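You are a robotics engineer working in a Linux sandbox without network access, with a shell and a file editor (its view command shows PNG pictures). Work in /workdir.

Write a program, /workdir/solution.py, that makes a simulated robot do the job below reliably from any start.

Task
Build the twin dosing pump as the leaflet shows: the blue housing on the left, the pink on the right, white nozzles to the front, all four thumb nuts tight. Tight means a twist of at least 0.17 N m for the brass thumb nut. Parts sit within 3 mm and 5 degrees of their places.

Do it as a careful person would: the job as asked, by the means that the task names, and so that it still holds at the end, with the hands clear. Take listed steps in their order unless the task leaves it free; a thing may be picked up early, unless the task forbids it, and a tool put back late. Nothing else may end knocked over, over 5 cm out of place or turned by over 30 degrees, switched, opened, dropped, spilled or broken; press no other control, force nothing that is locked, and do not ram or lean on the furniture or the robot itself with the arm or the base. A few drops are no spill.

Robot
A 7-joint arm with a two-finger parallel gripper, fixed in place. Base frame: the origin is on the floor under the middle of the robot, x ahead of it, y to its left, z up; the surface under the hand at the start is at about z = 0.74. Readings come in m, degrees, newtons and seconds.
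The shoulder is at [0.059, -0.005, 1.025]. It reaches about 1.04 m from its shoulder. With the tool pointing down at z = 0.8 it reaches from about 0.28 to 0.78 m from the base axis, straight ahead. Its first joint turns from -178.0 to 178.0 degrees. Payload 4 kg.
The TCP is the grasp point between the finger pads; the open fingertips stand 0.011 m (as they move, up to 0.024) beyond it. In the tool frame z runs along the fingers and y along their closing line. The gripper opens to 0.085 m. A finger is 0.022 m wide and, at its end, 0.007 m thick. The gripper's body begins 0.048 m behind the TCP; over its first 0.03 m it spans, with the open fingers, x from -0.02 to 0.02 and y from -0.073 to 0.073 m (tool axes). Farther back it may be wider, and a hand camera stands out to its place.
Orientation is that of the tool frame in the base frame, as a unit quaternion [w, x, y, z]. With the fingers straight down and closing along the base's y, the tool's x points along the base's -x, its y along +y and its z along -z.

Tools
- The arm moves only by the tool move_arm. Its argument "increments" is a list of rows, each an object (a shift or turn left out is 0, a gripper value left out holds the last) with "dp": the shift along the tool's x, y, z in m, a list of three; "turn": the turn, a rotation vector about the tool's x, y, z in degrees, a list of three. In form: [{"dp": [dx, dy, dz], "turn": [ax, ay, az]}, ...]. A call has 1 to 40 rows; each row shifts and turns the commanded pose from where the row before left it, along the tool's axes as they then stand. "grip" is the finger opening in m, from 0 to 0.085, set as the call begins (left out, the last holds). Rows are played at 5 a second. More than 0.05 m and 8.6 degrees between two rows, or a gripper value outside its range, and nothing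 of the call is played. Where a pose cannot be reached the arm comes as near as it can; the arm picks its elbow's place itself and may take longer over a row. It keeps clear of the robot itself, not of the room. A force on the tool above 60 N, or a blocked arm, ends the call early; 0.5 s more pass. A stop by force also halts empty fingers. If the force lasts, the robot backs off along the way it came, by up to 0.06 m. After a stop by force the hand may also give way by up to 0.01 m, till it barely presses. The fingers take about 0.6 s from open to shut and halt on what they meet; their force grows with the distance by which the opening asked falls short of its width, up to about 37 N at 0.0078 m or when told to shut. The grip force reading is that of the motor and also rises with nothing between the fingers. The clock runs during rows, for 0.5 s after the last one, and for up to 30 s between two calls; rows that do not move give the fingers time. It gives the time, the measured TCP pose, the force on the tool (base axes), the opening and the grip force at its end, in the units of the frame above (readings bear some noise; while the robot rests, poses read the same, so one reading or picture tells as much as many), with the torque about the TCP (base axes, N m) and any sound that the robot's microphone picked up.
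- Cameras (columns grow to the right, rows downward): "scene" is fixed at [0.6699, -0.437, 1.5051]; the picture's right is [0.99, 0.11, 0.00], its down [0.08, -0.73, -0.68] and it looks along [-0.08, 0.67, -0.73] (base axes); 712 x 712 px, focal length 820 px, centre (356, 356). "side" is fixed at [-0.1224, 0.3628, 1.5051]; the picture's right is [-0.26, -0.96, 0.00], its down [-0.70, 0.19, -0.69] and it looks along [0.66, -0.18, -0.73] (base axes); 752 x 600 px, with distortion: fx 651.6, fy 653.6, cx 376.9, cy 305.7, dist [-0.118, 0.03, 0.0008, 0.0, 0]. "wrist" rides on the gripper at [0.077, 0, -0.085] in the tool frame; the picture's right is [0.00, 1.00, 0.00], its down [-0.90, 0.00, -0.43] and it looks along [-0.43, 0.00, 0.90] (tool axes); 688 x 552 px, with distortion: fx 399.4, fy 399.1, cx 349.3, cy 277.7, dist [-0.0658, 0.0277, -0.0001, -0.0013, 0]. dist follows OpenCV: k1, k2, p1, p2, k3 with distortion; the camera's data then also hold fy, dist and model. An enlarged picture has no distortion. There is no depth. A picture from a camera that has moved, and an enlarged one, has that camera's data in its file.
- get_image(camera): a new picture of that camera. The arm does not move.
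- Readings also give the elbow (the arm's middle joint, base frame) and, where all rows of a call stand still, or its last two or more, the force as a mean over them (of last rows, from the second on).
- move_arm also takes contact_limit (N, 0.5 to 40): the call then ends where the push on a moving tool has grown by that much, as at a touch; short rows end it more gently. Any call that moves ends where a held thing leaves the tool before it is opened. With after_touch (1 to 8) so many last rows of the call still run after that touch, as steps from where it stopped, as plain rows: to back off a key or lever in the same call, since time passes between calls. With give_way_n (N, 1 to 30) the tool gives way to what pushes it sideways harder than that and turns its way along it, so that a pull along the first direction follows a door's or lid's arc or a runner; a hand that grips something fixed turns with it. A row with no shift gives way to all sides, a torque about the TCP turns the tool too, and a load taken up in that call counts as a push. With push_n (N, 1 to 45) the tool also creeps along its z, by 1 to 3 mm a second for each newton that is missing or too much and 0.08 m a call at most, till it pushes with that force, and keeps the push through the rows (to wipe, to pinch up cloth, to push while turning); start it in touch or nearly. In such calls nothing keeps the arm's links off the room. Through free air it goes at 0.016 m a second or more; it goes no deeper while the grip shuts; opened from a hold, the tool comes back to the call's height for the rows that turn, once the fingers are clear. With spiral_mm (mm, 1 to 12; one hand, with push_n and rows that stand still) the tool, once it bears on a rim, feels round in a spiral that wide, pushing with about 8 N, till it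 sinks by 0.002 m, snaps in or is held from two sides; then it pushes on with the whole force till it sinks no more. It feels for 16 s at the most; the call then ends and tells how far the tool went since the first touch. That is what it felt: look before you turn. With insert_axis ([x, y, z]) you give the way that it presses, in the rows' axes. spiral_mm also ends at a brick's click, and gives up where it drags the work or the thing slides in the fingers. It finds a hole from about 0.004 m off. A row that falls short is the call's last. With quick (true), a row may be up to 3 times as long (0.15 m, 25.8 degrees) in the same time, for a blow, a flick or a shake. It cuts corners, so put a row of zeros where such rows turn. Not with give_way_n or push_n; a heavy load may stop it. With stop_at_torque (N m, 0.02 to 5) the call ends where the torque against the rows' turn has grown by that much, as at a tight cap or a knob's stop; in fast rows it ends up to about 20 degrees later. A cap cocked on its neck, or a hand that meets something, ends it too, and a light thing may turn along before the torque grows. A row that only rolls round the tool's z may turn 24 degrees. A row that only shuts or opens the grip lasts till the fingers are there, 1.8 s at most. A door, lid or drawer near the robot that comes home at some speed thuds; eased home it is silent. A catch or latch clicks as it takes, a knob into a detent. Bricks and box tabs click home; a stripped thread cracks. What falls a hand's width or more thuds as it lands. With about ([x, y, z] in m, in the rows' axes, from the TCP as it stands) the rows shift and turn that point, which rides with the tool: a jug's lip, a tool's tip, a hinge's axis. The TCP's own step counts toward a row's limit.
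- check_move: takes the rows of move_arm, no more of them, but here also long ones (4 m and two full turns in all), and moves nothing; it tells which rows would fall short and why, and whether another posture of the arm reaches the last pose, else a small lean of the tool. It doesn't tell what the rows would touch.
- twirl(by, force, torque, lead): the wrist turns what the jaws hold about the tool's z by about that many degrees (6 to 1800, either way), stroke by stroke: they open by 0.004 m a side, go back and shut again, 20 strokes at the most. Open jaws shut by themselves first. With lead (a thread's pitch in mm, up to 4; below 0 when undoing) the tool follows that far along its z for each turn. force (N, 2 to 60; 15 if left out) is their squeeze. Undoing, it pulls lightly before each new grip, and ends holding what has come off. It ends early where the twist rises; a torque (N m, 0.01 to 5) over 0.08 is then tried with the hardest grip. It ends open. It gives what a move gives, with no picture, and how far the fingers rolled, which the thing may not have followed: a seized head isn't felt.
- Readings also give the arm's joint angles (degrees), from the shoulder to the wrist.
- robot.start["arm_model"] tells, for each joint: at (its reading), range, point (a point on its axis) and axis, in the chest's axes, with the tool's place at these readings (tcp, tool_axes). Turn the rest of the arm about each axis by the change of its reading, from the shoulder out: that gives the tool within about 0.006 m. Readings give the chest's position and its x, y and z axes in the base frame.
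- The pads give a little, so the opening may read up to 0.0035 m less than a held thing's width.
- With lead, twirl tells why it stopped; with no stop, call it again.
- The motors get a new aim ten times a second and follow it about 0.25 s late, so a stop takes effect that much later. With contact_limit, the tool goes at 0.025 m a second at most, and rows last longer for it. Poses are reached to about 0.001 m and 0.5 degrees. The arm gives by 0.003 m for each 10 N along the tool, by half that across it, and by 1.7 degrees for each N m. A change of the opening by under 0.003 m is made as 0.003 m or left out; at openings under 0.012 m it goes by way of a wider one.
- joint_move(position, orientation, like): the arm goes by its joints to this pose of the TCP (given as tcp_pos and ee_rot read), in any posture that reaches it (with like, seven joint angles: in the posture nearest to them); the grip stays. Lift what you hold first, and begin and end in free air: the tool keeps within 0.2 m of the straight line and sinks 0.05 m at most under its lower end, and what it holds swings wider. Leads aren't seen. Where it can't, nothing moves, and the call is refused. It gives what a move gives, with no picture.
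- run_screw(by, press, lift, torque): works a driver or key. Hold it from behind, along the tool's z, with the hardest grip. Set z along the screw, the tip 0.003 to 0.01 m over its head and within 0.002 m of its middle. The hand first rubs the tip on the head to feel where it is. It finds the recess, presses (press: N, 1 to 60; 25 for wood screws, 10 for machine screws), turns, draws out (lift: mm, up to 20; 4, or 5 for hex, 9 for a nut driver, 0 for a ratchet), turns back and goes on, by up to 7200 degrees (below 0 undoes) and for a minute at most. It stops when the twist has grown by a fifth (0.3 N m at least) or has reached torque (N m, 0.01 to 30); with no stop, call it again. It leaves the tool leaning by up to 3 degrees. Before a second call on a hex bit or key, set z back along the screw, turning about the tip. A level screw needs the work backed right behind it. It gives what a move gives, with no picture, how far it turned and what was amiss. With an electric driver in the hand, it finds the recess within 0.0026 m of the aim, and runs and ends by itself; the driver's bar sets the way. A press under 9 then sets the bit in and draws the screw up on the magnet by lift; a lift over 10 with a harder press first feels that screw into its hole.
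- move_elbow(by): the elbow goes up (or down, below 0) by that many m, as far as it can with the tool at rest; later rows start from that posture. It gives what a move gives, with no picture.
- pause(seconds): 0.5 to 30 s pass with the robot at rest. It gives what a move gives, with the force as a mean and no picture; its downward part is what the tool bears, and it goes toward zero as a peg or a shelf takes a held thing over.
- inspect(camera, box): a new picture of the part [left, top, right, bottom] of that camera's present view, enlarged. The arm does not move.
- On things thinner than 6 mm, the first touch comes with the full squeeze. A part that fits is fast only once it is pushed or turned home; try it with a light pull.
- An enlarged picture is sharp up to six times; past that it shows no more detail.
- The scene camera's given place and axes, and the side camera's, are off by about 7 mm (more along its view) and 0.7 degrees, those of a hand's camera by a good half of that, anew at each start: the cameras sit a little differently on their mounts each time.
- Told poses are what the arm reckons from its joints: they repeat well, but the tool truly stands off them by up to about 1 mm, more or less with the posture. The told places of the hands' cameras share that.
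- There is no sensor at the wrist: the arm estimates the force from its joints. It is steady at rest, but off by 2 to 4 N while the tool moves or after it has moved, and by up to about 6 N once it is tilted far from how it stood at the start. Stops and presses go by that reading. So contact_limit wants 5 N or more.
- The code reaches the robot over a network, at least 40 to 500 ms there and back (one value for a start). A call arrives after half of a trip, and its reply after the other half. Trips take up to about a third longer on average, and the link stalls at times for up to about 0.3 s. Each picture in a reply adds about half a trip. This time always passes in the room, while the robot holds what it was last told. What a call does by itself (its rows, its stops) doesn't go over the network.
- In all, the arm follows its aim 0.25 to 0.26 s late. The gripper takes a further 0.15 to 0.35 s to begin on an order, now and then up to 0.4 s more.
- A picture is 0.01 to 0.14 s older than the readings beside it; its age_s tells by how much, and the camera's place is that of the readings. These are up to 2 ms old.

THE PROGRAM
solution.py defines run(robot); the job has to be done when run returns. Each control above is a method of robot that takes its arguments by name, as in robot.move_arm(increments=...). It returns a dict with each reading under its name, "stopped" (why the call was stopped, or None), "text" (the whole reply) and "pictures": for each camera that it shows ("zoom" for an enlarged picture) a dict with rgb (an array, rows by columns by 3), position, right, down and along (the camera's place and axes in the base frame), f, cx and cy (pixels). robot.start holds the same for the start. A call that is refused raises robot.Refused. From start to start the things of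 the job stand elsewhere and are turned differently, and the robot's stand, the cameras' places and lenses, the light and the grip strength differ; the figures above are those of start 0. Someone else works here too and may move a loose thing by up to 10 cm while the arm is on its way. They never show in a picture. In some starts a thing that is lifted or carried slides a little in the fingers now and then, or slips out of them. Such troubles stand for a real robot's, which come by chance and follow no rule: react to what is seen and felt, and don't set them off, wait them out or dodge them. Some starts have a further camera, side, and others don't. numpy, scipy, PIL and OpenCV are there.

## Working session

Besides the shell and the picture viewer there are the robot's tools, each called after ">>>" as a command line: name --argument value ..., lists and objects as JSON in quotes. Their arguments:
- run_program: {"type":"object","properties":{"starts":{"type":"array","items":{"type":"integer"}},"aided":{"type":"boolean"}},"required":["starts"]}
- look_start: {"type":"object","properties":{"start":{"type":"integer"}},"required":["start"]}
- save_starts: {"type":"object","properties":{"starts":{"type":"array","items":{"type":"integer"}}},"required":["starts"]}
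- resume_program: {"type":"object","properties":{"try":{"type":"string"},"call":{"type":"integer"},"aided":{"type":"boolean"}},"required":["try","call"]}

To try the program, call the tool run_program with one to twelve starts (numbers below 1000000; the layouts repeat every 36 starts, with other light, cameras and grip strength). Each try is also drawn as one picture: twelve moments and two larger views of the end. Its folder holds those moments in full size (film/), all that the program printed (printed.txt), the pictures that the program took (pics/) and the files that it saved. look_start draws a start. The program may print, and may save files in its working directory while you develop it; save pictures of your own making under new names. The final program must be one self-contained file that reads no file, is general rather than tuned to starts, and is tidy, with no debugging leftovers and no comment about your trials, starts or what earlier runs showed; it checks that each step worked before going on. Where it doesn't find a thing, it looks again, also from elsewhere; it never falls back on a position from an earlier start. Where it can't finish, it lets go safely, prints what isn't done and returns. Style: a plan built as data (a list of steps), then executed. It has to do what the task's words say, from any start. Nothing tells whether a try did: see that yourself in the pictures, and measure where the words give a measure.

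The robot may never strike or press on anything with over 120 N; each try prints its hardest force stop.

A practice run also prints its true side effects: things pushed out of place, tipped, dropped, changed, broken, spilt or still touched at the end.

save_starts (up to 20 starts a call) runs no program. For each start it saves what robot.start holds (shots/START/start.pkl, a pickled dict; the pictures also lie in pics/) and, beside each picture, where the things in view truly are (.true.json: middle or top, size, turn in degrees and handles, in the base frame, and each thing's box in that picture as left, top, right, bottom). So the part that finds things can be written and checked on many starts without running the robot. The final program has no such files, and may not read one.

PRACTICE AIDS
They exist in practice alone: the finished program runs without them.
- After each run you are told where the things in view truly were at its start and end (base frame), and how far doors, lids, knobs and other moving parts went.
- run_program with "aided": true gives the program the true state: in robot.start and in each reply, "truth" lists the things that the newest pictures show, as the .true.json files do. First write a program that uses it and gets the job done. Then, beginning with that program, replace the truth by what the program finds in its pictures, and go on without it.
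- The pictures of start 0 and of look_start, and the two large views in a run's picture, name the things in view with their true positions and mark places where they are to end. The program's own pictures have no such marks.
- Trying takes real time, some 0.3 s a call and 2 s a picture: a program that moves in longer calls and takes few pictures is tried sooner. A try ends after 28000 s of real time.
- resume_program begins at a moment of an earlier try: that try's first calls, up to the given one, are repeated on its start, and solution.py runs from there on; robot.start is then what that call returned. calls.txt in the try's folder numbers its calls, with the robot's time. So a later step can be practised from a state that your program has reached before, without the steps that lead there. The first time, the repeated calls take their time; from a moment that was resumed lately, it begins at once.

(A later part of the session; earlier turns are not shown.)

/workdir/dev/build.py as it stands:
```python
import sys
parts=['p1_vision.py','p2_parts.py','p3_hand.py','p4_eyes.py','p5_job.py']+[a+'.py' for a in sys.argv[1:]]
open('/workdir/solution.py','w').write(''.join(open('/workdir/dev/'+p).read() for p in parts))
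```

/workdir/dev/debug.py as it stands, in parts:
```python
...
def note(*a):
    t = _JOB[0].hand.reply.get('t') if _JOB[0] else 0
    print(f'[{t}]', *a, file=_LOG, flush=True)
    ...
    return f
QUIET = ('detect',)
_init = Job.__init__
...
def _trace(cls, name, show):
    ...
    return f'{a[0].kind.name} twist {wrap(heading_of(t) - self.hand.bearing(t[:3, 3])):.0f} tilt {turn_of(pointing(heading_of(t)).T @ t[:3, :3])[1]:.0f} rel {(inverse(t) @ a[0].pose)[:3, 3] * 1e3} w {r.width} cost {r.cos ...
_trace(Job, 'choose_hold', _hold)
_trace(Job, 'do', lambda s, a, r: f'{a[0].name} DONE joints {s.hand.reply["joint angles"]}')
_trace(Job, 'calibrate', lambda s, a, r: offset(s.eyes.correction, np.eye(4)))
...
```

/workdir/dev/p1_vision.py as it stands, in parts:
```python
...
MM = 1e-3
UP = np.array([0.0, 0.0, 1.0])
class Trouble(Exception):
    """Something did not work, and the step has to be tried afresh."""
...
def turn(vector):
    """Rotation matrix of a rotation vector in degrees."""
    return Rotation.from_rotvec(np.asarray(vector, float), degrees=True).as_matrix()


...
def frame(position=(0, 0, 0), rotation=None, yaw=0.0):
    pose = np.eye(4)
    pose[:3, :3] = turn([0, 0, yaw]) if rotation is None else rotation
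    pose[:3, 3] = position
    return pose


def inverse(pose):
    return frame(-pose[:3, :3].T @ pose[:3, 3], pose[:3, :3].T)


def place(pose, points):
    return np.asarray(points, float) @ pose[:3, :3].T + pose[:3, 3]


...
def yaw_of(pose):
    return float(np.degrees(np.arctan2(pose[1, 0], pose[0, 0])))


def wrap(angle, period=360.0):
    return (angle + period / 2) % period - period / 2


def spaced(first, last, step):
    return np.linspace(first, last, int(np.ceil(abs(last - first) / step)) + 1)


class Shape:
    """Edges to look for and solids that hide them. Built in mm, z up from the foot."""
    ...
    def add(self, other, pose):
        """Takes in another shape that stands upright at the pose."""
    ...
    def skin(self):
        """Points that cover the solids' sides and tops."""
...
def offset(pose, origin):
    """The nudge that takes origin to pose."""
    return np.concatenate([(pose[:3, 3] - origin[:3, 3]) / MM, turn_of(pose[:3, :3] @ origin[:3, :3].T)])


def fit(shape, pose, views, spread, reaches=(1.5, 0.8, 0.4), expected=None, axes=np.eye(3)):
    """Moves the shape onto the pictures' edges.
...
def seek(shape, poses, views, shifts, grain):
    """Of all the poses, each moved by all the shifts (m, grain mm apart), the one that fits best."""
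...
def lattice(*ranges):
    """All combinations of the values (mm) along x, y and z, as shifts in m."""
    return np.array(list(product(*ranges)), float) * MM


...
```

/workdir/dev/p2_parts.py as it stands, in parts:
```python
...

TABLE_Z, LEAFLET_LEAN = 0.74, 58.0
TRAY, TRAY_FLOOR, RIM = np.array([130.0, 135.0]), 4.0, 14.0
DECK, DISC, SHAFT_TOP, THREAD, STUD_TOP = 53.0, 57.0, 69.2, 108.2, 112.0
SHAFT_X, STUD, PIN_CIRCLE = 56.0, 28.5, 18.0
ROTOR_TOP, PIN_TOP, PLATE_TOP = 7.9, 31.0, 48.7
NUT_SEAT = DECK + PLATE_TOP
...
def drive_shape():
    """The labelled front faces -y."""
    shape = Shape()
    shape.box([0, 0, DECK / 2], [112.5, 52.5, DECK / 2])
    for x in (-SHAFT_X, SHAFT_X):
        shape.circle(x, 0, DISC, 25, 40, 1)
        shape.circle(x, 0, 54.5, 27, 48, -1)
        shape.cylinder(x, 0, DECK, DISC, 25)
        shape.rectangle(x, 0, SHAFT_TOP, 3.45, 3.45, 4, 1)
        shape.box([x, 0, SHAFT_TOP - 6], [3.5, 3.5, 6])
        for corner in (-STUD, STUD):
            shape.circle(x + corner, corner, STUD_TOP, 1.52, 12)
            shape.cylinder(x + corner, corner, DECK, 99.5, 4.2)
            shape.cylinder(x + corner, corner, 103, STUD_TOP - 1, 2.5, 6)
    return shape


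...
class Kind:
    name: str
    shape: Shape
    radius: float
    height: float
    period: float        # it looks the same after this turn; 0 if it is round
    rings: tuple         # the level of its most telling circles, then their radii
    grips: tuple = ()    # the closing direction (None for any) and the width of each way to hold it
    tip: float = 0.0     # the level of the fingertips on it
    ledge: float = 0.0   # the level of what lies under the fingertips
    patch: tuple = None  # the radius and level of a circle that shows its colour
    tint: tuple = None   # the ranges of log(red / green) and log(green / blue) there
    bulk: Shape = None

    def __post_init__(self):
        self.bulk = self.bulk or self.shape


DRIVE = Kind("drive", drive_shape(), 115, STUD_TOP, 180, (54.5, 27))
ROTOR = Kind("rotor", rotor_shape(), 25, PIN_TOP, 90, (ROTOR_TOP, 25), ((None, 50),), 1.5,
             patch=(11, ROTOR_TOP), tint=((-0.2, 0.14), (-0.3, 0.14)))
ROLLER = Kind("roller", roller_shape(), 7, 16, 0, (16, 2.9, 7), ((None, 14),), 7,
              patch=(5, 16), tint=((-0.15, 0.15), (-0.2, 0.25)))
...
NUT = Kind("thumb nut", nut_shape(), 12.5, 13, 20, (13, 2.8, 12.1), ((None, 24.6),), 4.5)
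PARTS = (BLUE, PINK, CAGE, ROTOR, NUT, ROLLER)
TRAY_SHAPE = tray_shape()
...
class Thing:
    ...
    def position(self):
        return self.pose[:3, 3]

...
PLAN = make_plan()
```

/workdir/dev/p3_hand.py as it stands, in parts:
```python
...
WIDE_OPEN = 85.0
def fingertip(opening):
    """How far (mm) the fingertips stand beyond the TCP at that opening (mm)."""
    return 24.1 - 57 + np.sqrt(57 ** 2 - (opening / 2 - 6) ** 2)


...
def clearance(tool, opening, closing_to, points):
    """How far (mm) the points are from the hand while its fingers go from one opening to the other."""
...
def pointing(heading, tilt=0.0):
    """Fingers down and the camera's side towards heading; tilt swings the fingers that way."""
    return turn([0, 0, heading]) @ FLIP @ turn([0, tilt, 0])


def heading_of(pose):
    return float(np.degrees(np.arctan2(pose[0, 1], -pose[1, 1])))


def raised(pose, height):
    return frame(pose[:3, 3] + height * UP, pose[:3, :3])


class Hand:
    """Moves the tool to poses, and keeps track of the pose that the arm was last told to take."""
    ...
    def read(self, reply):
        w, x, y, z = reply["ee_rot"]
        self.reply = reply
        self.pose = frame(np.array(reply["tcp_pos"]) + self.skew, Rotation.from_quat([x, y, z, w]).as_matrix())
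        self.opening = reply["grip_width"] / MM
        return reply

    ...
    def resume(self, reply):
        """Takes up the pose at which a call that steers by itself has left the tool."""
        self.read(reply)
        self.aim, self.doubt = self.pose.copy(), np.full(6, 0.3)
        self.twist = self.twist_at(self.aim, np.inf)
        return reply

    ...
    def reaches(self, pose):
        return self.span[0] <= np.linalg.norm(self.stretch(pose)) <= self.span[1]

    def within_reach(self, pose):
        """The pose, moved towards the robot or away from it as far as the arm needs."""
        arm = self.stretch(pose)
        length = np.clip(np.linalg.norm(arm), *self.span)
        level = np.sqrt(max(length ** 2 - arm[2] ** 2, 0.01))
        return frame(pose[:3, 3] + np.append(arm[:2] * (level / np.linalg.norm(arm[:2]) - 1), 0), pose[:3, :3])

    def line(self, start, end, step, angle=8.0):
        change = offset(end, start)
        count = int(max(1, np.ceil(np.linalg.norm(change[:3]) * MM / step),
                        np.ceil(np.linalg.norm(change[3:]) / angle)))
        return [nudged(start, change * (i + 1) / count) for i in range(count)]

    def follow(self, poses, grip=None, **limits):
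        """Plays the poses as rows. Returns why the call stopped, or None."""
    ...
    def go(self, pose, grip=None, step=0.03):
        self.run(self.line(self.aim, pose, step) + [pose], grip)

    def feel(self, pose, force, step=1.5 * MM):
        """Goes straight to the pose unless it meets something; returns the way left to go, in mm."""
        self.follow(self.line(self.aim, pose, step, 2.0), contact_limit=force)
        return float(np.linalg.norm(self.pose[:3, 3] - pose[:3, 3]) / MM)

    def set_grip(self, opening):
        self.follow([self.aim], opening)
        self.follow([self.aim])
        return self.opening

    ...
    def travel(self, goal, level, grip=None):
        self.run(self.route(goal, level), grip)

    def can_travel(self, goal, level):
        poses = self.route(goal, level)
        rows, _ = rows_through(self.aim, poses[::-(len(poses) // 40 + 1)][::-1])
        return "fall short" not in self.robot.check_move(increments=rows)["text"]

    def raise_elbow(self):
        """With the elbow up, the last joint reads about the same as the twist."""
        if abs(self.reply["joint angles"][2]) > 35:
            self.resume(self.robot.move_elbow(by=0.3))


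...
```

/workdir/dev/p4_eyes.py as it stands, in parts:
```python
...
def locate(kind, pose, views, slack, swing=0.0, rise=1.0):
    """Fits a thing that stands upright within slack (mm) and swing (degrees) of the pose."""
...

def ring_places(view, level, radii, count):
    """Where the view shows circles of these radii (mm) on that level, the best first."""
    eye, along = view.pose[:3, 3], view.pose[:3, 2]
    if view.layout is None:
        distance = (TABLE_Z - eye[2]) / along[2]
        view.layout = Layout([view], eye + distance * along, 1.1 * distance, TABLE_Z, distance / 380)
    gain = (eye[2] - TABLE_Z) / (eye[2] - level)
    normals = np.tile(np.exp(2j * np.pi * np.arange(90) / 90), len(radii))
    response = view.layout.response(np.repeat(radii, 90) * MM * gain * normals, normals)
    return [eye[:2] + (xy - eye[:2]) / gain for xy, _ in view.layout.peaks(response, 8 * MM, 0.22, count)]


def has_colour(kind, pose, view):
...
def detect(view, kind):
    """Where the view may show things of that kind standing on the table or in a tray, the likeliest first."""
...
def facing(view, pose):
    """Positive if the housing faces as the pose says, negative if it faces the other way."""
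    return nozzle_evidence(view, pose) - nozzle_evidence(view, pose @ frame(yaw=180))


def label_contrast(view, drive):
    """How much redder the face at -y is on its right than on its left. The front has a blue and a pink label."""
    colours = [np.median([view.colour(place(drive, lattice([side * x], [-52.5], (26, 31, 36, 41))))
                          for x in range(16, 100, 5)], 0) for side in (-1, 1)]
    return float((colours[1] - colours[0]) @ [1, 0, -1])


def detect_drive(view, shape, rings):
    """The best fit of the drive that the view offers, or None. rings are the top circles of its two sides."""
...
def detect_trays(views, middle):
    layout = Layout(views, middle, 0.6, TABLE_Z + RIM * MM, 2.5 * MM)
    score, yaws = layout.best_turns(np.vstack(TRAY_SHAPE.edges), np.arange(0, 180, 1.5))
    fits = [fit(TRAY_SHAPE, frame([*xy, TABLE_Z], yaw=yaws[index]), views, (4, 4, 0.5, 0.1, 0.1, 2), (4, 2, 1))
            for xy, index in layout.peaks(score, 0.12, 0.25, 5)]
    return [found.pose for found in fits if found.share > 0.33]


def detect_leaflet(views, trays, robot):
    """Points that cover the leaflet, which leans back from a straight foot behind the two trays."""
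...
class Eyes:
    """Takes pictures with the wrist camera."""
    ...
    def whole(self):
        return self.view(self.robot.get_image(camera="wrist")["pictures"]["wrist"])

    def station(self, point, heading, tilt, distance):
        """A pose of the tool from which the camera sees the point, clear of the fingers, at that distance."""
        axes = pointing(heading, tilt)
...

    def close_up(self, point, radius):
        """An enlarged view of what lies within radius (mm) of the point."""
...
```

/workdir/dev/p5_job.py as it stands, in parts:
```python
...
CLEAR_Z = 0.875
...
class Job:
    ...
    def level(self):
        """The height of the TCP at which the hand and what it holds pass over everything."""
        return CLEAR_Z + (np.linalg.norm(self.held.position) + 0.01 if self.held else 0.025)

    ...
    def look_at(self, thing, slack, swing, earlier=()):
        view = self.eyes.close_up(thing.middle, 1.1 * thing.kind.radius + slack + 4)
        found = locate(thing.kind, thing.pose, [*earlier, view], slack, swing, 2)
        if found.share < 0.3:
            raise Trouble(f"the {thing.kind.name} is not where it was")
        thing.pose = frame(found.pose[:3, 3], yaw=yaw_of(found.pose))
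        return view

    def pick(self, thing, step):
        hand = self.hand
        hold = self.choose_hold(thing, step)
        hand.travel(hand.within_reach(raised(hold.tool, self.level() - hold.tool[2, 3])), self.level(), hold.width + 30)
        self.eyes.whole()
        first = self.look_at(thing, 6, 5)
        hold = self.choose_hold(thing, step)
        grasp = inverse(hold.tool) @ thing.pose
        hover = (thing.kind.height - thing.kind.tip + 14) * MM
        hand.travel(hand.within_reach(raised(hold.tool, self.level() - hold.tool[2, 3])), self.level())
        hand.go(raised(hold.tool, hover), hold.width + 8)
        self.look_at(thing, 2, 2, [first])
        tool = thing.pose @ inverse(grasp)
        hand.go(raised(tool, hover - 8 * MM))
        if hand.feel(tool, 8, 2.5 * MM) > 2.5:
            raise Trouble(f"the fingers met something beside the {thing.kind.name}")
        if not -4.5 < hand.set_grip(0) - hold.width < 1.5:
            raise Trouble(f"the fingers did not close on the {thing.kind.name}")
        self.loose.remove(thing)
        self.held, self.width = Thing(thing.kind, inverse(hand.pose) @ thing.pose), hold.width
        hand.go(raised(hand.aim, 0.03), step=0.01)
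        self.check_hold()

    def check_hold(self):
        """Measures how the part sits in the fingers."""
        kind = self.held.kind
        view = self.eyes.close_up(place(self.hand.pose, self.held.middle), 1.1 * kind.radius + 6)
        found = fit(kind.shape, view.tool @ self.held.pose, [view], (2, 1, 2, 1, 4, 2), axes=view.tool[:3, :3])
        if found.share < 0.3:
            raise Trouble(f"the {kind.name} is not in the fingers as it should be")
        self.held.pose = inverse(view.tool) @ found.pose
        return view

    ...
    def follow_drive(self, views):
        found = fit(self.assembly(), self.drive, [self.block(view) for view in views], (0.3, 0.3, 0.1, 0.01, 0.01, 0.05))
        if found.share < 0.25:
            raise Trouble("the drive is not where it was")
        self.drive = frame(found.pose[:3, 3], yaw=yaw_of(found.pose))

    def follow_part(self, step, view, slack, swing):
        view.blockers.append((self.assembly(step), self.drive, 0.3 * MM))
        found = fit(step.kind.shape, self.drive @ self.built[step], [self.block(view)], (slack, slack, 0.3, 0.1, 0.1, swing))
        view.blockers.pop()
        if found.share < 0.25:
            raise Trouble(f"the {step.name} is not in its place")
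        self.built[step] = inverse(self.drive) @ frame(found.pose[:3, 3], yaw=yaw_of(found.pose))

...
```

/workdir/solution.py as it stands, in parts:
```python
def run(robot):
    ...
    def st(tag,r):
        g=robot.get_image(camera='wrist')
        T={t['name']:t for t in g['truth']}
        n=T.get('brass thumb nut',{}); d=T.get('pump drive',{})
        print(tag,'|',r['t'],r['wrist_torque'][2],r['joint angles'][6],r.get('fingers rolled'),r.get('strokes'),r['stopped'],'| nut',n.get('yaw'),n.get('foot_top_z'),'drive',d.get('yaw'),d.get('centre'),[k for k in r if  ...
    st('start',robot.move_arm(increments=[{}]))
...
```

View /workdir/dev/m1.png

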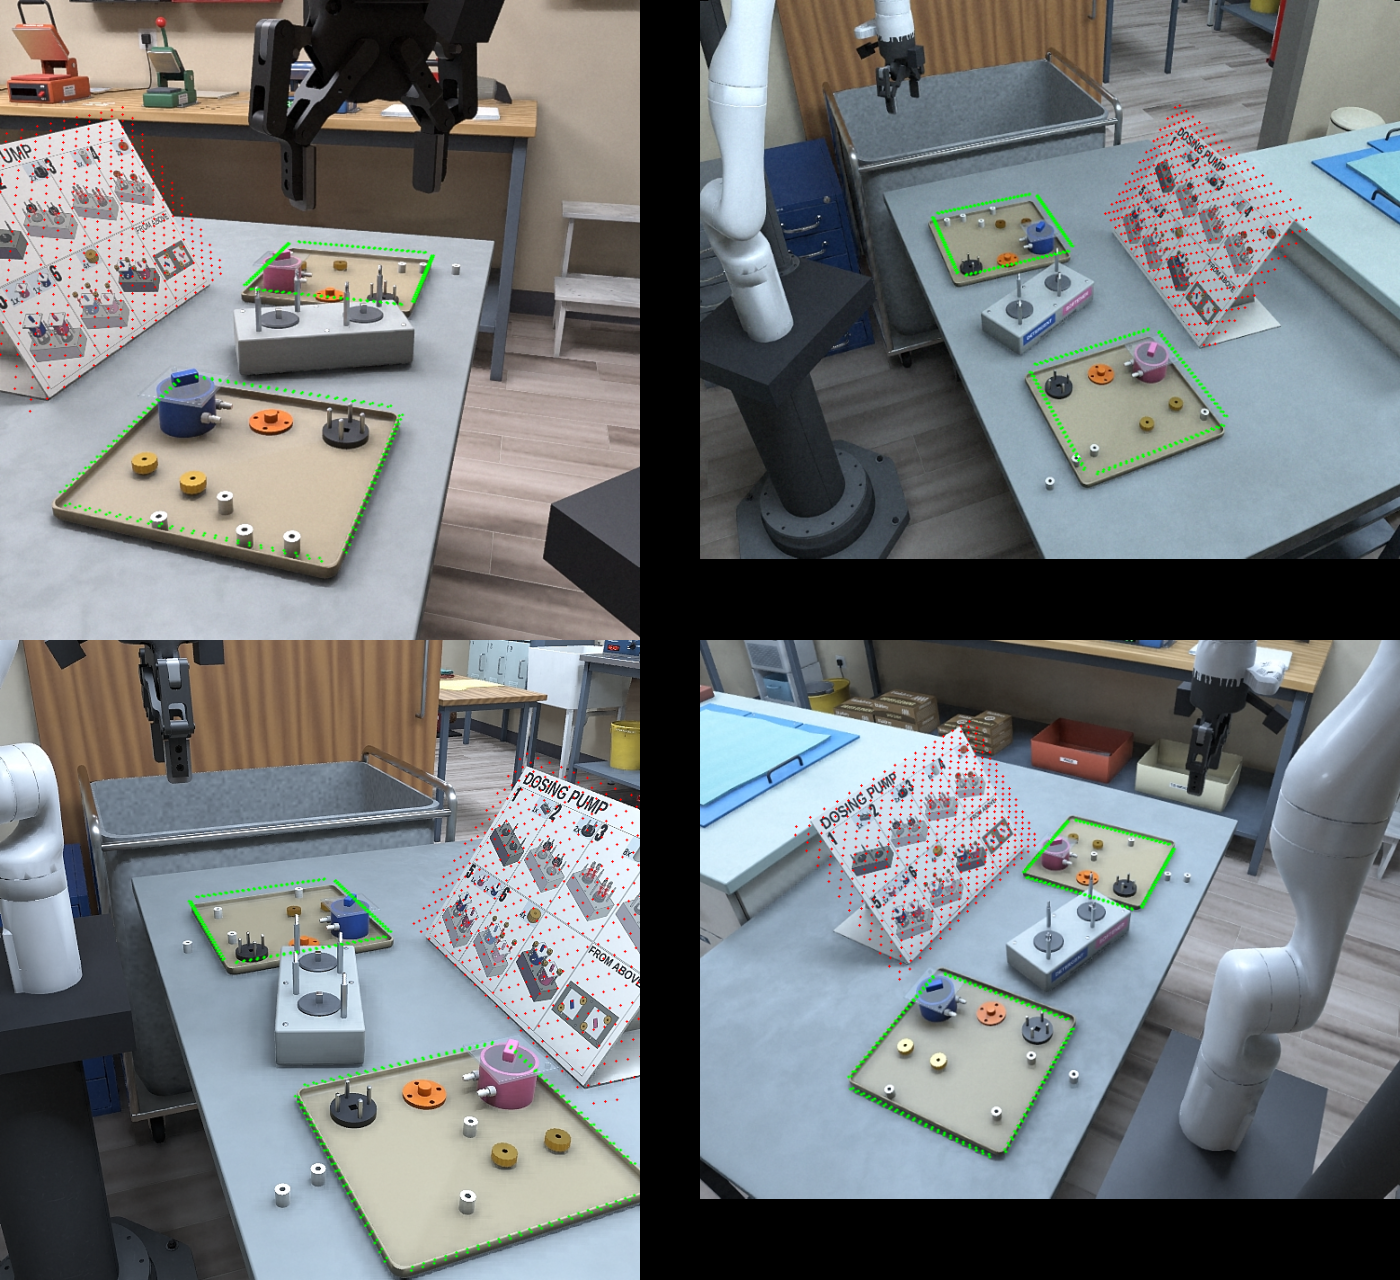

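```bash
cd /workdir/dev && sed -i 's/^PARTS = .*/PARTS = (BLUE, PINK, CAGE, ROTOR, ROLLER, NUT)/' p2_parts.py && cat > p5_bench.py <<'EOF'


# ---------------------------------------------------------------- what is where

class Bench:
    def __init__(self):
        self.drive = None    # its pose
        self.built = {}      # for each step done, the pose of its part on the drive
        self.loose = []
        self.trays = []
        self.fixtures = []   # points on the trays' rims and on the leaflet
        self.vacated = []    # places from which parts were taken

    def floor(self, point):
        """The point, dropped onto the table or into the tray that lies under it."""
        inside = any((np.abs(place(inverse(tray), point)[:2]) < TRAY * MM).all() for tray in self.trays)
        return np.append(point[:2], self.drive[2, 3] + inside * TRAY_FLOOR * MM)

    def things(self):
        on_drive = [Thing(step.kind, self.drive @ pose) for step, pose in self.built.items()]
        return [Thing(DRIVE, self.drive)] + on_drive + self.loose

    def is_new(self, thing):
        """Whether the thing stands where nothing else is known to."""
        core = thing.kind.rings[-1]
        if (np.abs(place(inverse(self.drive), thing.position)[:2]) / MM < BODY + 0.5 * core).all():
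            return False
        return all(apart(thing.position, other.position) > 0.8 * (core + other.kind.rings[-1]) * MM
                   for other in self.loose)

    def obstacles(self, near, without=None):
        clouds = [place(thing.pose, thing.kind.bulk.skin()) for thing in self.things() if thing is not without]
        points = np.vstack(clouds + self.fixtures)
        return points[(apart(points, near) < 0.22) & (points[:, 2] > near[2] - 8 * MM)]

    def blockers(self, thing):
        """What may hide the thing from the camera."""
        return [(other.kind.shape, other.pose, MM) for other in self.things()
                if other is not thing and apart(thing.position, other.position) < 0.08 + other.kind.radius * MM]

    def assembly(self, without=None):
        shape = Shape()
        shape.add(DRIVE.shape, np.eye(4))
        for step, pose in self.built.items():
            if step is not without:
                shape.add(step.kind.shape, pose)
        return shape

    def top_rings(self):
        """The level and the radii of the topmost large circles on the drive's left and on its right."""
        rings = [DRIVE.rings] * 2
        for step, pose in self.built.items():
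            if step.kind.radius > 20:
                rings[int(pose[0, 3] > 0)] = (pose[2, 3] / MM + step.kind.rings[0], *step.kind.rings[1:])
        return rings

    def seat(self, step):
        base = self.drive if step.base is None else self.drive @ self.built[step.base]
        return base @ frame(np.array(step.spot) * MM)

    def free_spot(self, kind, hand):
        """A vacated place with room for a part of that kind, in easy reach."""
        def cost(spot):
            room = apart(self.obstacles(spot + 9 * MM * UP), spot).min(initial=1) / MM - kind.radius
            return crowding(room / 5) + 20 * abs(apart(spot, hand.shoulder) - 0.52)
        return frame(self.floor(min(self.vacated, key=cost)))


# ---------------------------------------------------------------- choosing how to hold a part

TILTS = (0, 6, -6, 12, -12, 18, -18, 24, 30, 36)
SHIFTS = (0, 3, -3, 6, -6)
TWIRL_TWIST = 90.0
Hold = namedtuple("Hold", "tool width cost")
Landing = namedtuple("Landing", "yaw drop cost")


def crowding(gap):
    """The cost of passing things with that gap (mm)."""
    return 0.5 * max(0.0, 5 - gap) ** 2 if gap > 0 else 60 - 20 * gap


def regrip_cost(kind):
    """The cost of setting a part down and taking it anew."""
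    return 9.0 if kind is NUT else 40.0


class Planner:
    def __init__(self, bench, hand):
        self.bench, self.hand = bench, hand
        self.snags = []      # tool poses at which a pick has failed

    def awkwardness(self, tool, best_twist=0.0):
        twist = wrap(heading_of(tool) - self.hand.bearing(tool[:3, 3]))
        if abs(twist) > 172 or not all(self.hand.reaches(raised(tool, height)) for height in (0, 0.06)):
            return np.inf
        return 0.01 * abs(twist - best_twist) + 0.1 * max(0.0, abs(twist) - 140)

    def holds(self, thing):
        kind = thing.kind
        snags = [heading_of(snag) for snag in self.snags if apart(snag[:3, 3], thing.position) < 0.025]
        for direction, width in kind.grips:
            headings = np.arange(0, 360, 15) if direction is None else np.array([-90, 90]) + direction
            for heading, tilt, shift in product(headings + yaw_of(thing.pose), TILTS, SHIFTS):
                axes = pointing(heading, tilt)
                level = max(kind.tip, kind.ledge + 1.5 + 11 * np.sin(np.radians(abs(tilt))))
                tips = thing.position + MM * (level * UP + shift * np.cross(UP, axes[:, 1]))
                tool = frame(tips - fingertip(width) * MM * axes[:, 2], axes)
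                doubt = 6 * sum(abs(wrap(heading - snag, 180)) < 25 for snag in snags)
                yield Hold(tool, width, 0.12 * abs(tilt) + 0.5 * abs(shift) + doubt + self.awkwardness(tool))

    def landing(self, seat, held, width, points, drops=(0,), best_twist=0.0, period=0):
        """The best way to bring a held part to the seat. It is let go by one of the drops (mm) above it."""
        options = []
        for yaw, drop in product(np.arange(0, 360, period or 15), drops):
            tool = seat @ frame(drop * MM * UP, yaw=yaw) @ inverse(held.pose)
            options.append((0.3 * drop + self.awkwardness(tool, best_twist), yaw, drop, tool))
        best = Landing(0, 0, np.inf)
        for cost, yaw, drop, tool in sorted(options, key=lambda option: option[0]):
            if cost < best.cost:
                cost += crowding(clearance(tool, width + 4, width, points))
                best = min(best, Landing(yaw, drop, cost), key=lambda landing: landing.cost)
        return best

    def mounting(self, step, held, width, points):
        """The landing on the step's seat. A nut must sit on the tool's axis, to be turned."""
        seat = self.bench.seat(step)
        if step.kind is NUT:
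            square = held.pose[2, 2] < -np.cos(np.radians(4)) and np.linalg.norm(held.position[:2]) < 2.5 * MM
            return self.landing(seat, held, width, points, best_twist=TWIRL_TWIST) if square else Landing(0, 0, np.inf)
        drops = (0, 4, 7, 10.5) if step.kind is ROLLER else (0,)
        return self.landing(seat, held, width, points, drops, period=step.kind.period)

    def hold(self, thing, step):
        """The best way to take the thing so that it can be mounted."""
        around = self.bench.obstacles(thing.position, thing)
        at_seat = self.bench.obstacles(self.bench.seat(step)[:3, 3])
        best, landings = Hold(None, 0, np.inf), {}
        for tool, width, cost in sorted(self.holds(thing), key=lambda hold: hold.cost):
            if cost >= best.cost:
                break
            cost += crowding(clearance(tool, width + 8, width, around))
            if cost < best.cost:
                held = Thing(thing.kind, inverse(tool) @ thing.pose)
                period = thing.kind.period if thing.kind.period > 45 else 1
                key = *np.round(held.position, 4), round(heading_of(inverse(held.pose))) % period
                if key not in landings:
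                    landings[key] = min(self.mounting(step, held, width, at_seat).cost, regrip_cost(thing.kind))
                if cost + landings[key] < best.cost and self.hand.can_travel(tool, CLEAR_Z):
                    best = Hold(tool, width, cost + landings[key])
        if best.tool is None:
            raise Trouble(f"the {thing.kind.name} is out of reach")
        return best
EOF
cat > p6_job.py <<'EOF'


# ---------------------------------------------------------------- the job

TRIES = 8
LOOKOUT_Z = 1.08
LOOKOUTS = [(0.56, 24, bearing) for bearing in (-48, -24, 0, 24, 48)] + \
           [(0.44, 0, bearing) for bearing in (48, 24, 0, -24, -48)]
FAR_LOOKOUTS = [(0.5, 12, bearing) for bearing in (-72, -36, -12, 12, 36, 72)]
STATIONS = ((0, 0), (0, 25), (-70, 20), (-150, 0), (70, 20), (150, 0))


class Job:
    def __init__(self, robot):
        self.robot = robot
        self.hand = Hand(robot)
        self.eyes = Eyes(robot, self.hand)
        self.bench = Bench()
        self.planner = Planner(self.bench, self.hand)
        self.held, self.width = None, 0.0

    def level(self):
        """The height of the TCP at which the hand and what it holds pass over everything."""
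        return CLEAR_Z + (np.linalg.norm(self.held.position) + 0.01 if self.held else 0.025)

    def view(self, point=None, radius=0.0):
        """The camera's whole view, or an enlarged one of what lies within radius (mm) of the point."""
        view = self.eyes.whole() if point is None else self.eyes.close_up(point, radius)
        if self.held:
            view.blockers.append((self.held.kind.bulk, view.tool @ self.held.pose, 1.5 * MM))
        return view

    def lookout(self, centre, distance, tilt, bearing):
        """The pose high above the bench that lies at that distance and bearing from the centre's."""
        bearing += self.hand.bearing(centre)
        return self.hand.within_reach(frame(self.hand.around(bearing, distance, LOOKOUT_Z), pointing(bearing, tilt)))

    # ---- finding the drive

    def find_drive(self):
        """Looks for the drive from where the hand is, and then from lookouts to both sides."""
        bench, shape = self.bench, self.bench.assembly()
        centre = (self.hand.pose if bench.drive is None else bench.drive)[:3, 3].copy()
        for bearing in (None, 0, 20, 40, -20, -40, -60, -80, 60, 80):
            if bearing is not None:
                self.hand.travel(self.lookout(centre, 0.5, 14, bearing), LOOKOUT_Z)
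            found = detect_drive(self.view(), shape, bench.top_rings())
            if found:
                view = self.view(place(found.pose, [0, 0, 0.075]), 100)
                found = fit(shape, found.pose, [view], (3, 3, 3, 0.5, 0.5, 2), (3, 1.5, 0.8))
            if found and found.share > 0.4:
                yaw = yaw_of(found.pose)
                if bench.drive is None:
                    bench.drive = frame(found.pose[:3, 3], yaw=yaw)
                else:
                    before = yaw_of(bench.drive)
                    bench.drive = frame([*found.pose[:2, 3], bench.drive[2, 3]], yaw=before + wrap(yaw - before, 180))
                return
        raise Trouble("the drive was not found")

    def calibrate(self):
        """Looks at the drive from all round, to learn how the camera sits on its mount."""
        bench, sightings = self.bench, []
        middle = np.append(bench.drive[:2, 3], TABLE_Z + DECK * MM)
        for twist, tilt in STATIONS:
            self.hand.travel(self.eyes.station(middle, self.hand.bearing(middle) + twist, tilt, 0.23), 0.93)
            view = self.view()
            rough = locate(DRIVE, bench.drive, [view], 20, 3, 6).pose
            views = [self.view(place(rough, [x * MM, 0, 0.075]), 53) for x in (-SHAFT_X, SHAFT_X)]
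            found = fit(DRIVE.shape, rough, views, (10, 10, 10, 1, 1, 3))
            if found.share < 0.3:
                raise Trouble("the drive is not where it was")
            sightings.append((view.pose, found))
        correction, drive, misfits = calibrate(sightings, self.eyes.correction)
        if max(misfits) > 4:
            raise Trouble("the looks at the drive do not agree")
        self.eyes.correction, bench.drive = correction, drive

    def find_front(self):
        """Looks at the long face that is turned towards the robot. The front is the one with the labels."""
        bench = self.bench
        bearing = self.hand.bearing(bench.drive[:3, 3])
        if abs(wrap(yaw_of(bench.drive) - 90 - bearing)) < 90:
            bench.drive = bench.drive @ frame(yaw=180)
        twist = np.clip(wrap(yaw_of(bench.drive) - 90 - bearing), -150, 150)
        face = place(bench.drive, np.array([0, -BODY[1], 33]) * MM)
        self.hand.travel(self.eyes.station(face, bearing + twist, -16, 0.27), 0.93)
        view = self.view()
        self.follow_drive([view], 1.0)
        if label_contrast(view, bench.drive) < 0.3:
            bench.drive = bench.drive @ frame(yaw=180)

    # ---- finding the parts

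    def scan(self, near=None):
        """Notes the parts in view that are not yet known, each after a closer look."""
        view = self.view()
        for kind in PARTS:
            for pose in detect(view, kind):
                thing = Thing(kind, pose)
                if self.bench.is_new(thing) and (near is None or apart(near, thing.position) < 0.15):
                    self.confirm(thing)
        return view

    def confirm(self, thing):
        kind, view = thing.kind, self.view(thing.middle, 1.1 * thing.kind.radius + 8)
        found = locate(kind, thing.pose, [view], 3, 4, 3)
        side = facing(view, found.pose) if kind.period == 360 else 1.0
        if found.share > kind.proof and has_colour(kind, found.pose, view) and abs(side) > 0.25:
            thing.pose = frame(found.pose[:3, 3], yaw=yaw_of(found.pose) + 180 * (side < 0))
            self.bench.loose.append(thing)

    def survey(self):
        bench, views = self.bench, []
        for lookout in LOOKOUTS:
            self.hand.travel(self.lookout(bench.drive[:3, 3], *lookout), LOOKOUT_Z, WIDE_OPEN)
            views.append(self.scan())
        bench.trays = detect_trays(views, bench.drive[:3, 3])
        bench.fixtures = [place(tray, TRAY_SHAPE.skin()) for tray in bench.trays]
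        if len(bench.trays) == 2:
            bench.fixtures.append(detect_leaflet(views, bench.trays, self.hand.shoulder))

    def find(self, step):
        """A loose part for the step. If none is known, looks for one from here and from the lookouts."""
        bench = self.bench
        poses = [self.lookout(bench.drive[:3, 3], *lookout) for lookout in LOOKOUTS + FAR_LOOKOUTS]
        while not any(thing.kind is step.kind for thing in bench.loose):
            if not poses:
                raise Trouble(f"no {step.kind.name} was found")
            poses.sort(key=lambda pose: apart(pose[:3, 3], self.hand.pose[:3, 3]))
            self.hand.travel(poses.pop(0), LOOKOUT_Z, WIDE_OPEN)
            self.scan()
        return min((thing for thing in bench.loose if thing.kind is step.kind),
                   key=lambda thing: apart(thing.position, bench.seat(step)[:3, 3]))

    # ---- picking up

    def look_at(self, thing, slack, swing):
        """Measures where the thing stands. If it is gone, it is forgotten and looked for close by."""
        view = self.view(thing.middle, 1.1 * thing.kind.radius + slack + 4)
        view.blockers += self.bench.blockers(thing)
        pose = frame(self.bench.floor(thing.position), thing.pose[:3, :3])
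        found = locate(thing.kind, pose, [view], slack, swing, 0.3)
        if found.share < 0.35:
            self.bench.loose.remove(thing)
            raise Trouble(f"the {thing.kind.name} is not where it was")
        thing.pose = frame(found.pose[:3, 3], yaw=yaw_of(found.pose))

    def pick(self, thing, step):
        hand, level = self.hand, self.level()
        hold = self.planner.hold(thing, step)
        hand.travel(hand.within_reach(raised(hold.tool, level - hold.tool[2, 3])), level, hold.width + 30)
        self.planner.snags.append(hold.tool)
        self.scan(thing.position)
        self.look_at(thing, 6, 5)
        self.planner.snags.pop()
        hold = self.planner.hold(thing, step)
        self.planner.snags.append(hold.tool)
        grasp = inverse(hold.tool) @ thing.pose
        hover = (thing.kind.height - thing.kind.tip + 14) * MM
        hand.travel(raised(hold.tool, hover), level, hold.width + 8)
        self.look_at(thing, 2, 2)
        tool = thing.pose @ inverse(grasp)
        hand.go(raised(tool, hover - 8 * MM))
        if hand.feel(tool, 8, 2.5 * MM) > 2.5:
            raise Trouble(f"the fingers met something beside the {thing.kind.name}")
        if not -4.5 < hand.set_grip(0) - hold.width < 1.5:
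            hand.set_grip(hold.width + 8)
            raise Trouble(f"the fingers did not close on the {thing.kind.name}")
        self.planner.snags.pop()
        self.bench.loose.remove(thing)
        self.bench.vacated.append(thing.position)
        self.held, self.width = Thing(thing.kind, inverse(hand.pose) @ thing.pose), hold.width
        hand.go(raised(hand.aim, 0.03), step=0.01)
        self.check_hold()

    def check_hold(self):
        """Measures how the part sits in the fingers; it may have slid."""
        kind = self.held.kind
        view = self.eyes.close_up(place(self.hand.pose, self.held.middle), 1.1 * kind.radius + 9)
        found = locate_held(kind, view, self.held.pose)
        if found.share < 0.35:
            raise Trouble(f"the {kind.name} is not in the fingers as it should be")
        self.held.pose = inverse(view.tool) @ found.pose

    def holds_on(self):
        return self.held is not None and abs(self.hand.opening - self.width + 1.5) < 4

    # ---- putting on

    def follow_drive(self, views, slack=0.3):
        bench = self.bench
        found = fit(bench.assembly(), bench.drive, views, (slack, slack, 0.1, 0.01, 0.01, slack / 6))
        if found.share < 0.35:
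            self.find_drive()
            raise Trouble("the drive is not where it was")
        bench.drive = frame(found.pose[:3, 3], yaw=yaw_of(found.pose))

    def follow_part(self, step, view, spread, reaches=(1.5, 0.8, 0.4)):
        """Measures where the part of that step is on the drive."""
        bench = self.bench
        view.blockers.append((bench.assembly(step), bench.drive, 0.3 * MM))
        found = fit(step.kind.shape, bench.drive @ bench.built[step], [view], spread, reaches)
        view.blockers.pop()
        if found.share < 0.25:
            raise Trouble(f"the {step.name} is not in its place")
        bench.built[step] = inverse(bench.drive) @ frame(found.pose[:3, 3], yaw=yaw_of(found.pose))

    def sight_seat(self, step):
        """Measures afresh how the part sits in the fingers and where it has to go."""
        self.check_hold()
        side = np.sign((step.base or step).spot[0])
        view = self.view(place(self.bench.drive, np.array([side * SHAFT_X, 0, 80]) * MM), 52)
        self.follow_drive([view, self.view()])
        if step.base:
            self.follow_part(step.base, view, (1, 1, 0.3, 0.1, 0.1, 6))

    def height_over(self, seat):
        return (place(self.hand.pose, self.held.position)[2] - seat[2, 3]) / MM

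    def let_go(self):
        hand, self.held = self.hand, None
        hand.set_grip(self.width + 4)
        hand.go(raised(hand.aim, 0.03), step=0.01)
        hand.go(raised(hand.aim, 0.01), max(60, self.width + 20))

    def set_down(self):
        """Stands the held part on a free spot."""
        bench, held = self.bench, self.held
        spot = bench.free_spot(held.kind, self.hand)
        landing = self.planner.landing(spot, held, self.width, bench.obstacles(spot[:3, 3] + 9 * MM * UP))
        spot = spot @ frame(yaw=landing.yaw)
        self.hand.travel(raised(spot, 0.02) @ inverse(held.pose), self.level())
        self.check_hold()
        self.hand.go(raised(spot, 5 * MM) @ inverse(held.pose))
        self.hand.feel(raised(spot, -2.5 * MM) @ inverse(held.pose), 6)
        self.let_go()
        bench.loose.append(Thing(held.kind, spot))

    def mount(self, step):
        hand, bench = self.hand, self.bench
        landing = self.planner.mounting(step, self.held, self.width, bench.obstacles(bench.seat(step)[:3, 3]))
        if landing.cost > regrip_cost(step.kind):
            return self.set_down()

        def tool_at(height):
            return bench.seat(step) @ frame(height * MM * UP, yaw=landing.yaw) @ inverse(self.held.pose)

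        hand.travel(tool_at((CLEAR_Z - bench.seat(step)[2, 3]) / MM), self.level())
        self.sight_seat(step)
        hand.go(tool_at(step.entry + 6), step=0.015)
        self.sight_seat(step)
        hand.go(tool_at(step.entry + 3))
        rest = THREAD - NUT_SEAT if step.kind is NUT else landing.drop
        hand.feel(tool_at(landing.drop or rest - 1.5), 6 if step.kind is NUT else 10)
        note("landed", step.name, landing, round(self.height_over(bench.seat(step)) - rest, 2), hand.reply["force"])
        if self.height_over(bench.seat(step)) > rest + 1.5 or not self.holds_on():
            raise Trouble(f"the {step.name} did not go on")
        if step.kind is NUT:
            return self.screw(step)
        bench.built[step] = inverse(bench.drive) @ bench.seat(step)
        self.let_go()
        self.check_seat(step)

    def check_seat(self, step):
        """How high (mm) the part of that step is above its seat."""
        bench = self.bench
        part = Thing(step.kind, bench.drive @ bench.built[step])
        self.follow_part(step, self.view(part.middle, 1.2 * step.kind.radius + 6), (0.7, 0.7, 2, 0.1, 0.1, 6))
        error = offset(bench.drive @ bench.built[step], bench.seat(step))
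        note("seat", step.name, error)
        return error[2]

    def screw(self, step):
        """Runs the nut down its stud, and tightens it."""
        hand, bench = self.hand, self.bench
        bench.built[step] = inverse(bench.drive) @ hand.pose @ self.held.pose
        self.held, height, turns = None, THREAD - NUT_SEAT, 150
        for _ in range(10):
            seated = height < 0.8
            reply = hand.resume(self.robot.twirl(by=turns, force=15, torque=0.32 if seated else 0.22, lead=PITCH))
            note("twirl", reply.get("fingers rolled"), reply.get("strokes"), reply["stopped"], reply["joint angles"], reply["force"])
            bench.built[step] = raised(bench.built[step], -reply.get("fingers rolled", 0) / 360 * PITCH * MM)
            hand.set_grip(self.width + 10)
            nut = bench.drive @ bench.built[step]
            view = self.view(nut[:3, 3] + NUT.height * MM * UP, 22)
            nut = locate(NUT, nut, [view], 1.5, 10, 0.5)
            bench.built[step] = inverse(bench.drive) @ frame(nut.pose[:3, 3], yaw=yaw_of(nut.pose))
            height = self.check_seat(step)
            if seated and "torque" in (reply["stopped"] or ""):
                return self.let_go()
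            turns = 60 if height < 0.8 and reply["stopped"] else 900
            tips = place(bench.drive @ bench.built[step], (NUT.tip + fingertip(self.width)) * MM * UP)
            hand.go(frame(tips, pointing(heading_of(hand.aim))))
            hand.travel(frame(tips, pointing(hand.bearing(tips) + TWIRL_TWIST)), 0)
        raise Trouble(f"the {step.name} did not get tight")

    # ---- the steps

    def recover(self):
        """Brings the hand back to a safe height, with the part if it still has it."""
        hand = self.hand
        hand.follow([hand.aim])
        if not self.holds_on():
            self.held = None
        above = hand.within_reach(raised(hand.aim, max(0.0, self.level() - hand.aim[2, 3])))
        hand.follow(hand.line(hand.aim, above, 0.01) + [above])

    def insist(self, action, *arguments):
        """Repeats the action until it goes through."""
        for attempt in range(1, TRIES + 1):
            try:
                return action(*arguments)
            except Trouble:
                self.recover()
                if attempt == TRIES:
                    raise

    def get_bearings(self):
        self.find_drive()
        self.calibrate()
        self.find_front()

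    def do(self, step):
        for _ in range(3):
            if step in self.bench.built:
                return
            if self.held is None:
                self.hand.raise_elbow()
                self.pick(self.find(step), step)
            self.mount(step)
        if step not in self.bench.built:
            raise Trouble(f"there is no way to hold the {step.kind.name} for its seat")

    def withdraw(self):
        """Sets down what is still in the hand, and lifts the hand clear."""
        self.recover()
        if self.held:
            self.set_down()
        self.hand.go(self.hand.within_reach(raised(self.hand.aim, max(0.0, 1.0 - self.hand.aim[2, 3]))))


def run(robot):
    job = Job(robot)
    try:
        job.insist(job.get_bearings)
        job.insist(job.survey)
        for step in PLAN:
            job.insist(job.do, step)
    except Trouble as trouble:
        print(f"Stopped because {trouble}.")
        print("Not done:", ", ".join(step.name for step in PLAN if step not in job.bench.built))
    job.withdraw()
EOF
python3 - <<'EOF'
import os
os.rename('p5_job.py','old_p5_job.py')
s=open('p1_vision.py').read()
s=s.replace('''def spaced(first''','''def apart(a, b):
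    """The level distance between points."""
    return np.linalg.norm(a[..., :2] - b[..., :2], axis=-1)


def spaced(first''')
open('p1_vision.py','w').write(s)
s=open('p2_parts.py').read()
s=s.replace("SHAFT_X, STUD, PIN_CIRCLE = 56.0, 28.5, 18.0","BODY, SHAFT_X, STUD, PIN_CIRCLE, PITCH = np.array([112.5, 52.5]), 56.0, 28.5, 18.0, 1.0")
s=s.replace("[112.5, 52.5, DECK / 2]","[*BODY, DECK / 2]")
s=s.replace("TABLE_Z, LEAFLET_LEAN = 0.74, 58.0","TABLE_Z, CLEAR_Z, LEAFLET_LEAN = 0.74, 0.875, 58.0")
s=s.replace("    bulk: Shape = None\n","    proof: float = 0.45  # the share of its outline that a close look has to show\n    bulk: Shape = None\n")
s=s.replace("patch=(11, ROTOR_TOP), tint=((-0.2, 0.14), (-0.3, 0.14)))","patch=(11, ROTOR_TOP), tint=((-0.2, 0.14), (-0.3, 0.14)), proof=0.35)")
open('p2_parts.py','w').write(s)
s=open('p4_eyes.py').read()
s=s.replace('[-52.5]','[-BODY[1]]')
s=s.replace('''def ring_places(''','''def locate_held(kind, view, grasp):
    """Fits the part in the fingers. It is near grasp, unless it has slid or swung between the pads."""
    pose, axes = view.tool @ grasp, view.tool[:3, :3]
    found = fit(kind.shape, pose, [view], (2, 1, 2, 1, 4, 2), axes=axes)
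    if found.share < 0.6:
        pads = view.tool @ frame([0, 0, 0.018])
        poses = [pads @ frame(rotation=turn([0, swing, 0])) @ inverse(pads) @ pose for swing in range(-24, 25, 3)]
        shifts = lattice(spaced(-8, 8, 0.8), [0], spaced(-4, 10, 0.8)) @ axes.T
        slid = fit(kind.shape, seek(kind.shape, poses, [view], shifts, 0.8), [view], (2, 1, 2, 1, 4, 2), axes=axes)
        found = max(found, slid, key=lambda each: each.share + 0.05 * (each is found))
    return found


def ring_places(''')
open('p4_eyes.py','w').write(s)
for f in ('build.py','lib.py'):
    s=open(f).read(); s=s.replace("'p5_job.py'","'p5_bench.py','p6_job.py'"); open(f,'w').write(s)
s=open('debug.py').read()
s=s.replace("QUIET = ('detect',)","QUIET = ('detect', 'detect_drive', 'detect_trays')")
s=s.replace("_trace(Job, 'choose_hold', _hold)","_trace(Planner, 'hold', _hold)")
s+='''_trace(Job, 'find_front', lambda s, a, r: f'{s.bench.drive[:3, 3] * 1e3} {yaw_of(s.bench.drive):.1f}')
_trace(Job, 'survey', lambda s, a, r: f'trays {len(s.bench.trays)} leaflet {len(s.bench.fixtures[-1]) if s.bench.fixtures else 0} ' + str({k.name: sum(t.kind is k for t in s.bench.loose) for k in PARTS}))
_trace(Job, 'set_down', lambda s, a, r: '')
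_trace(Job, 'get_bearings', None)
_trace(Hand, 'can_travel', None)
def _spy(name, show):
    f = globals()[name]
    def g(*a, **k):
        r = f(*a, **k); note('  ', name, show(a, r)); return r
    globals()[name] = g
_spy('label_contrast', lambda a, r: f'{r:.2f}')
_spy('facing', lambda a, r: f'{r:.2f}')
_spy('calibrate', lambda a, r: np.array(r[2]))
_confirm = Job.confirm
def _confirm2(self, thing):
    _confirm(self, thing); note('   confirm', thing.kind.name, thing in self.bench.loose)
Job.confirm = _confirm2
_follow = Hand.follow
def _follow2(self, *a, **k):
    r = _follow(self, *a, **k)
    if r and 'contact_limit' not in k: note('STOPPED', r, self.reply['force'], self.reply['grip_width'], self.reply['tcp_pos'])
    if 'sound' in self.reply or 'heard' in self.reply: note('SOUND', self.reply.get('sound'), self.reply.get('heard'))
    return r
Hand.follow = _follow2
_insist = Job.insist
def _insist2(self, action, *a):
    if time.time() - _T0 > LIMIT: raise Trouble('dev time limit')
    return _insist(self, action, *a)
Job.insist = _insist2
_T0, LIMIT = time.time(), 3600
'''
open('debug.py','w').write(s)
EOF
echo "PLAN = PLAN[:0]" > x_none.py; python3 build.py debug x_none && python3 -c "import ast;ast.parse(open('/workdir/solution.py').read())" && python3 -m pyflakes ../solution.py 2>&1 | head
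```

```text
python3.13: No module named pyflakes
```

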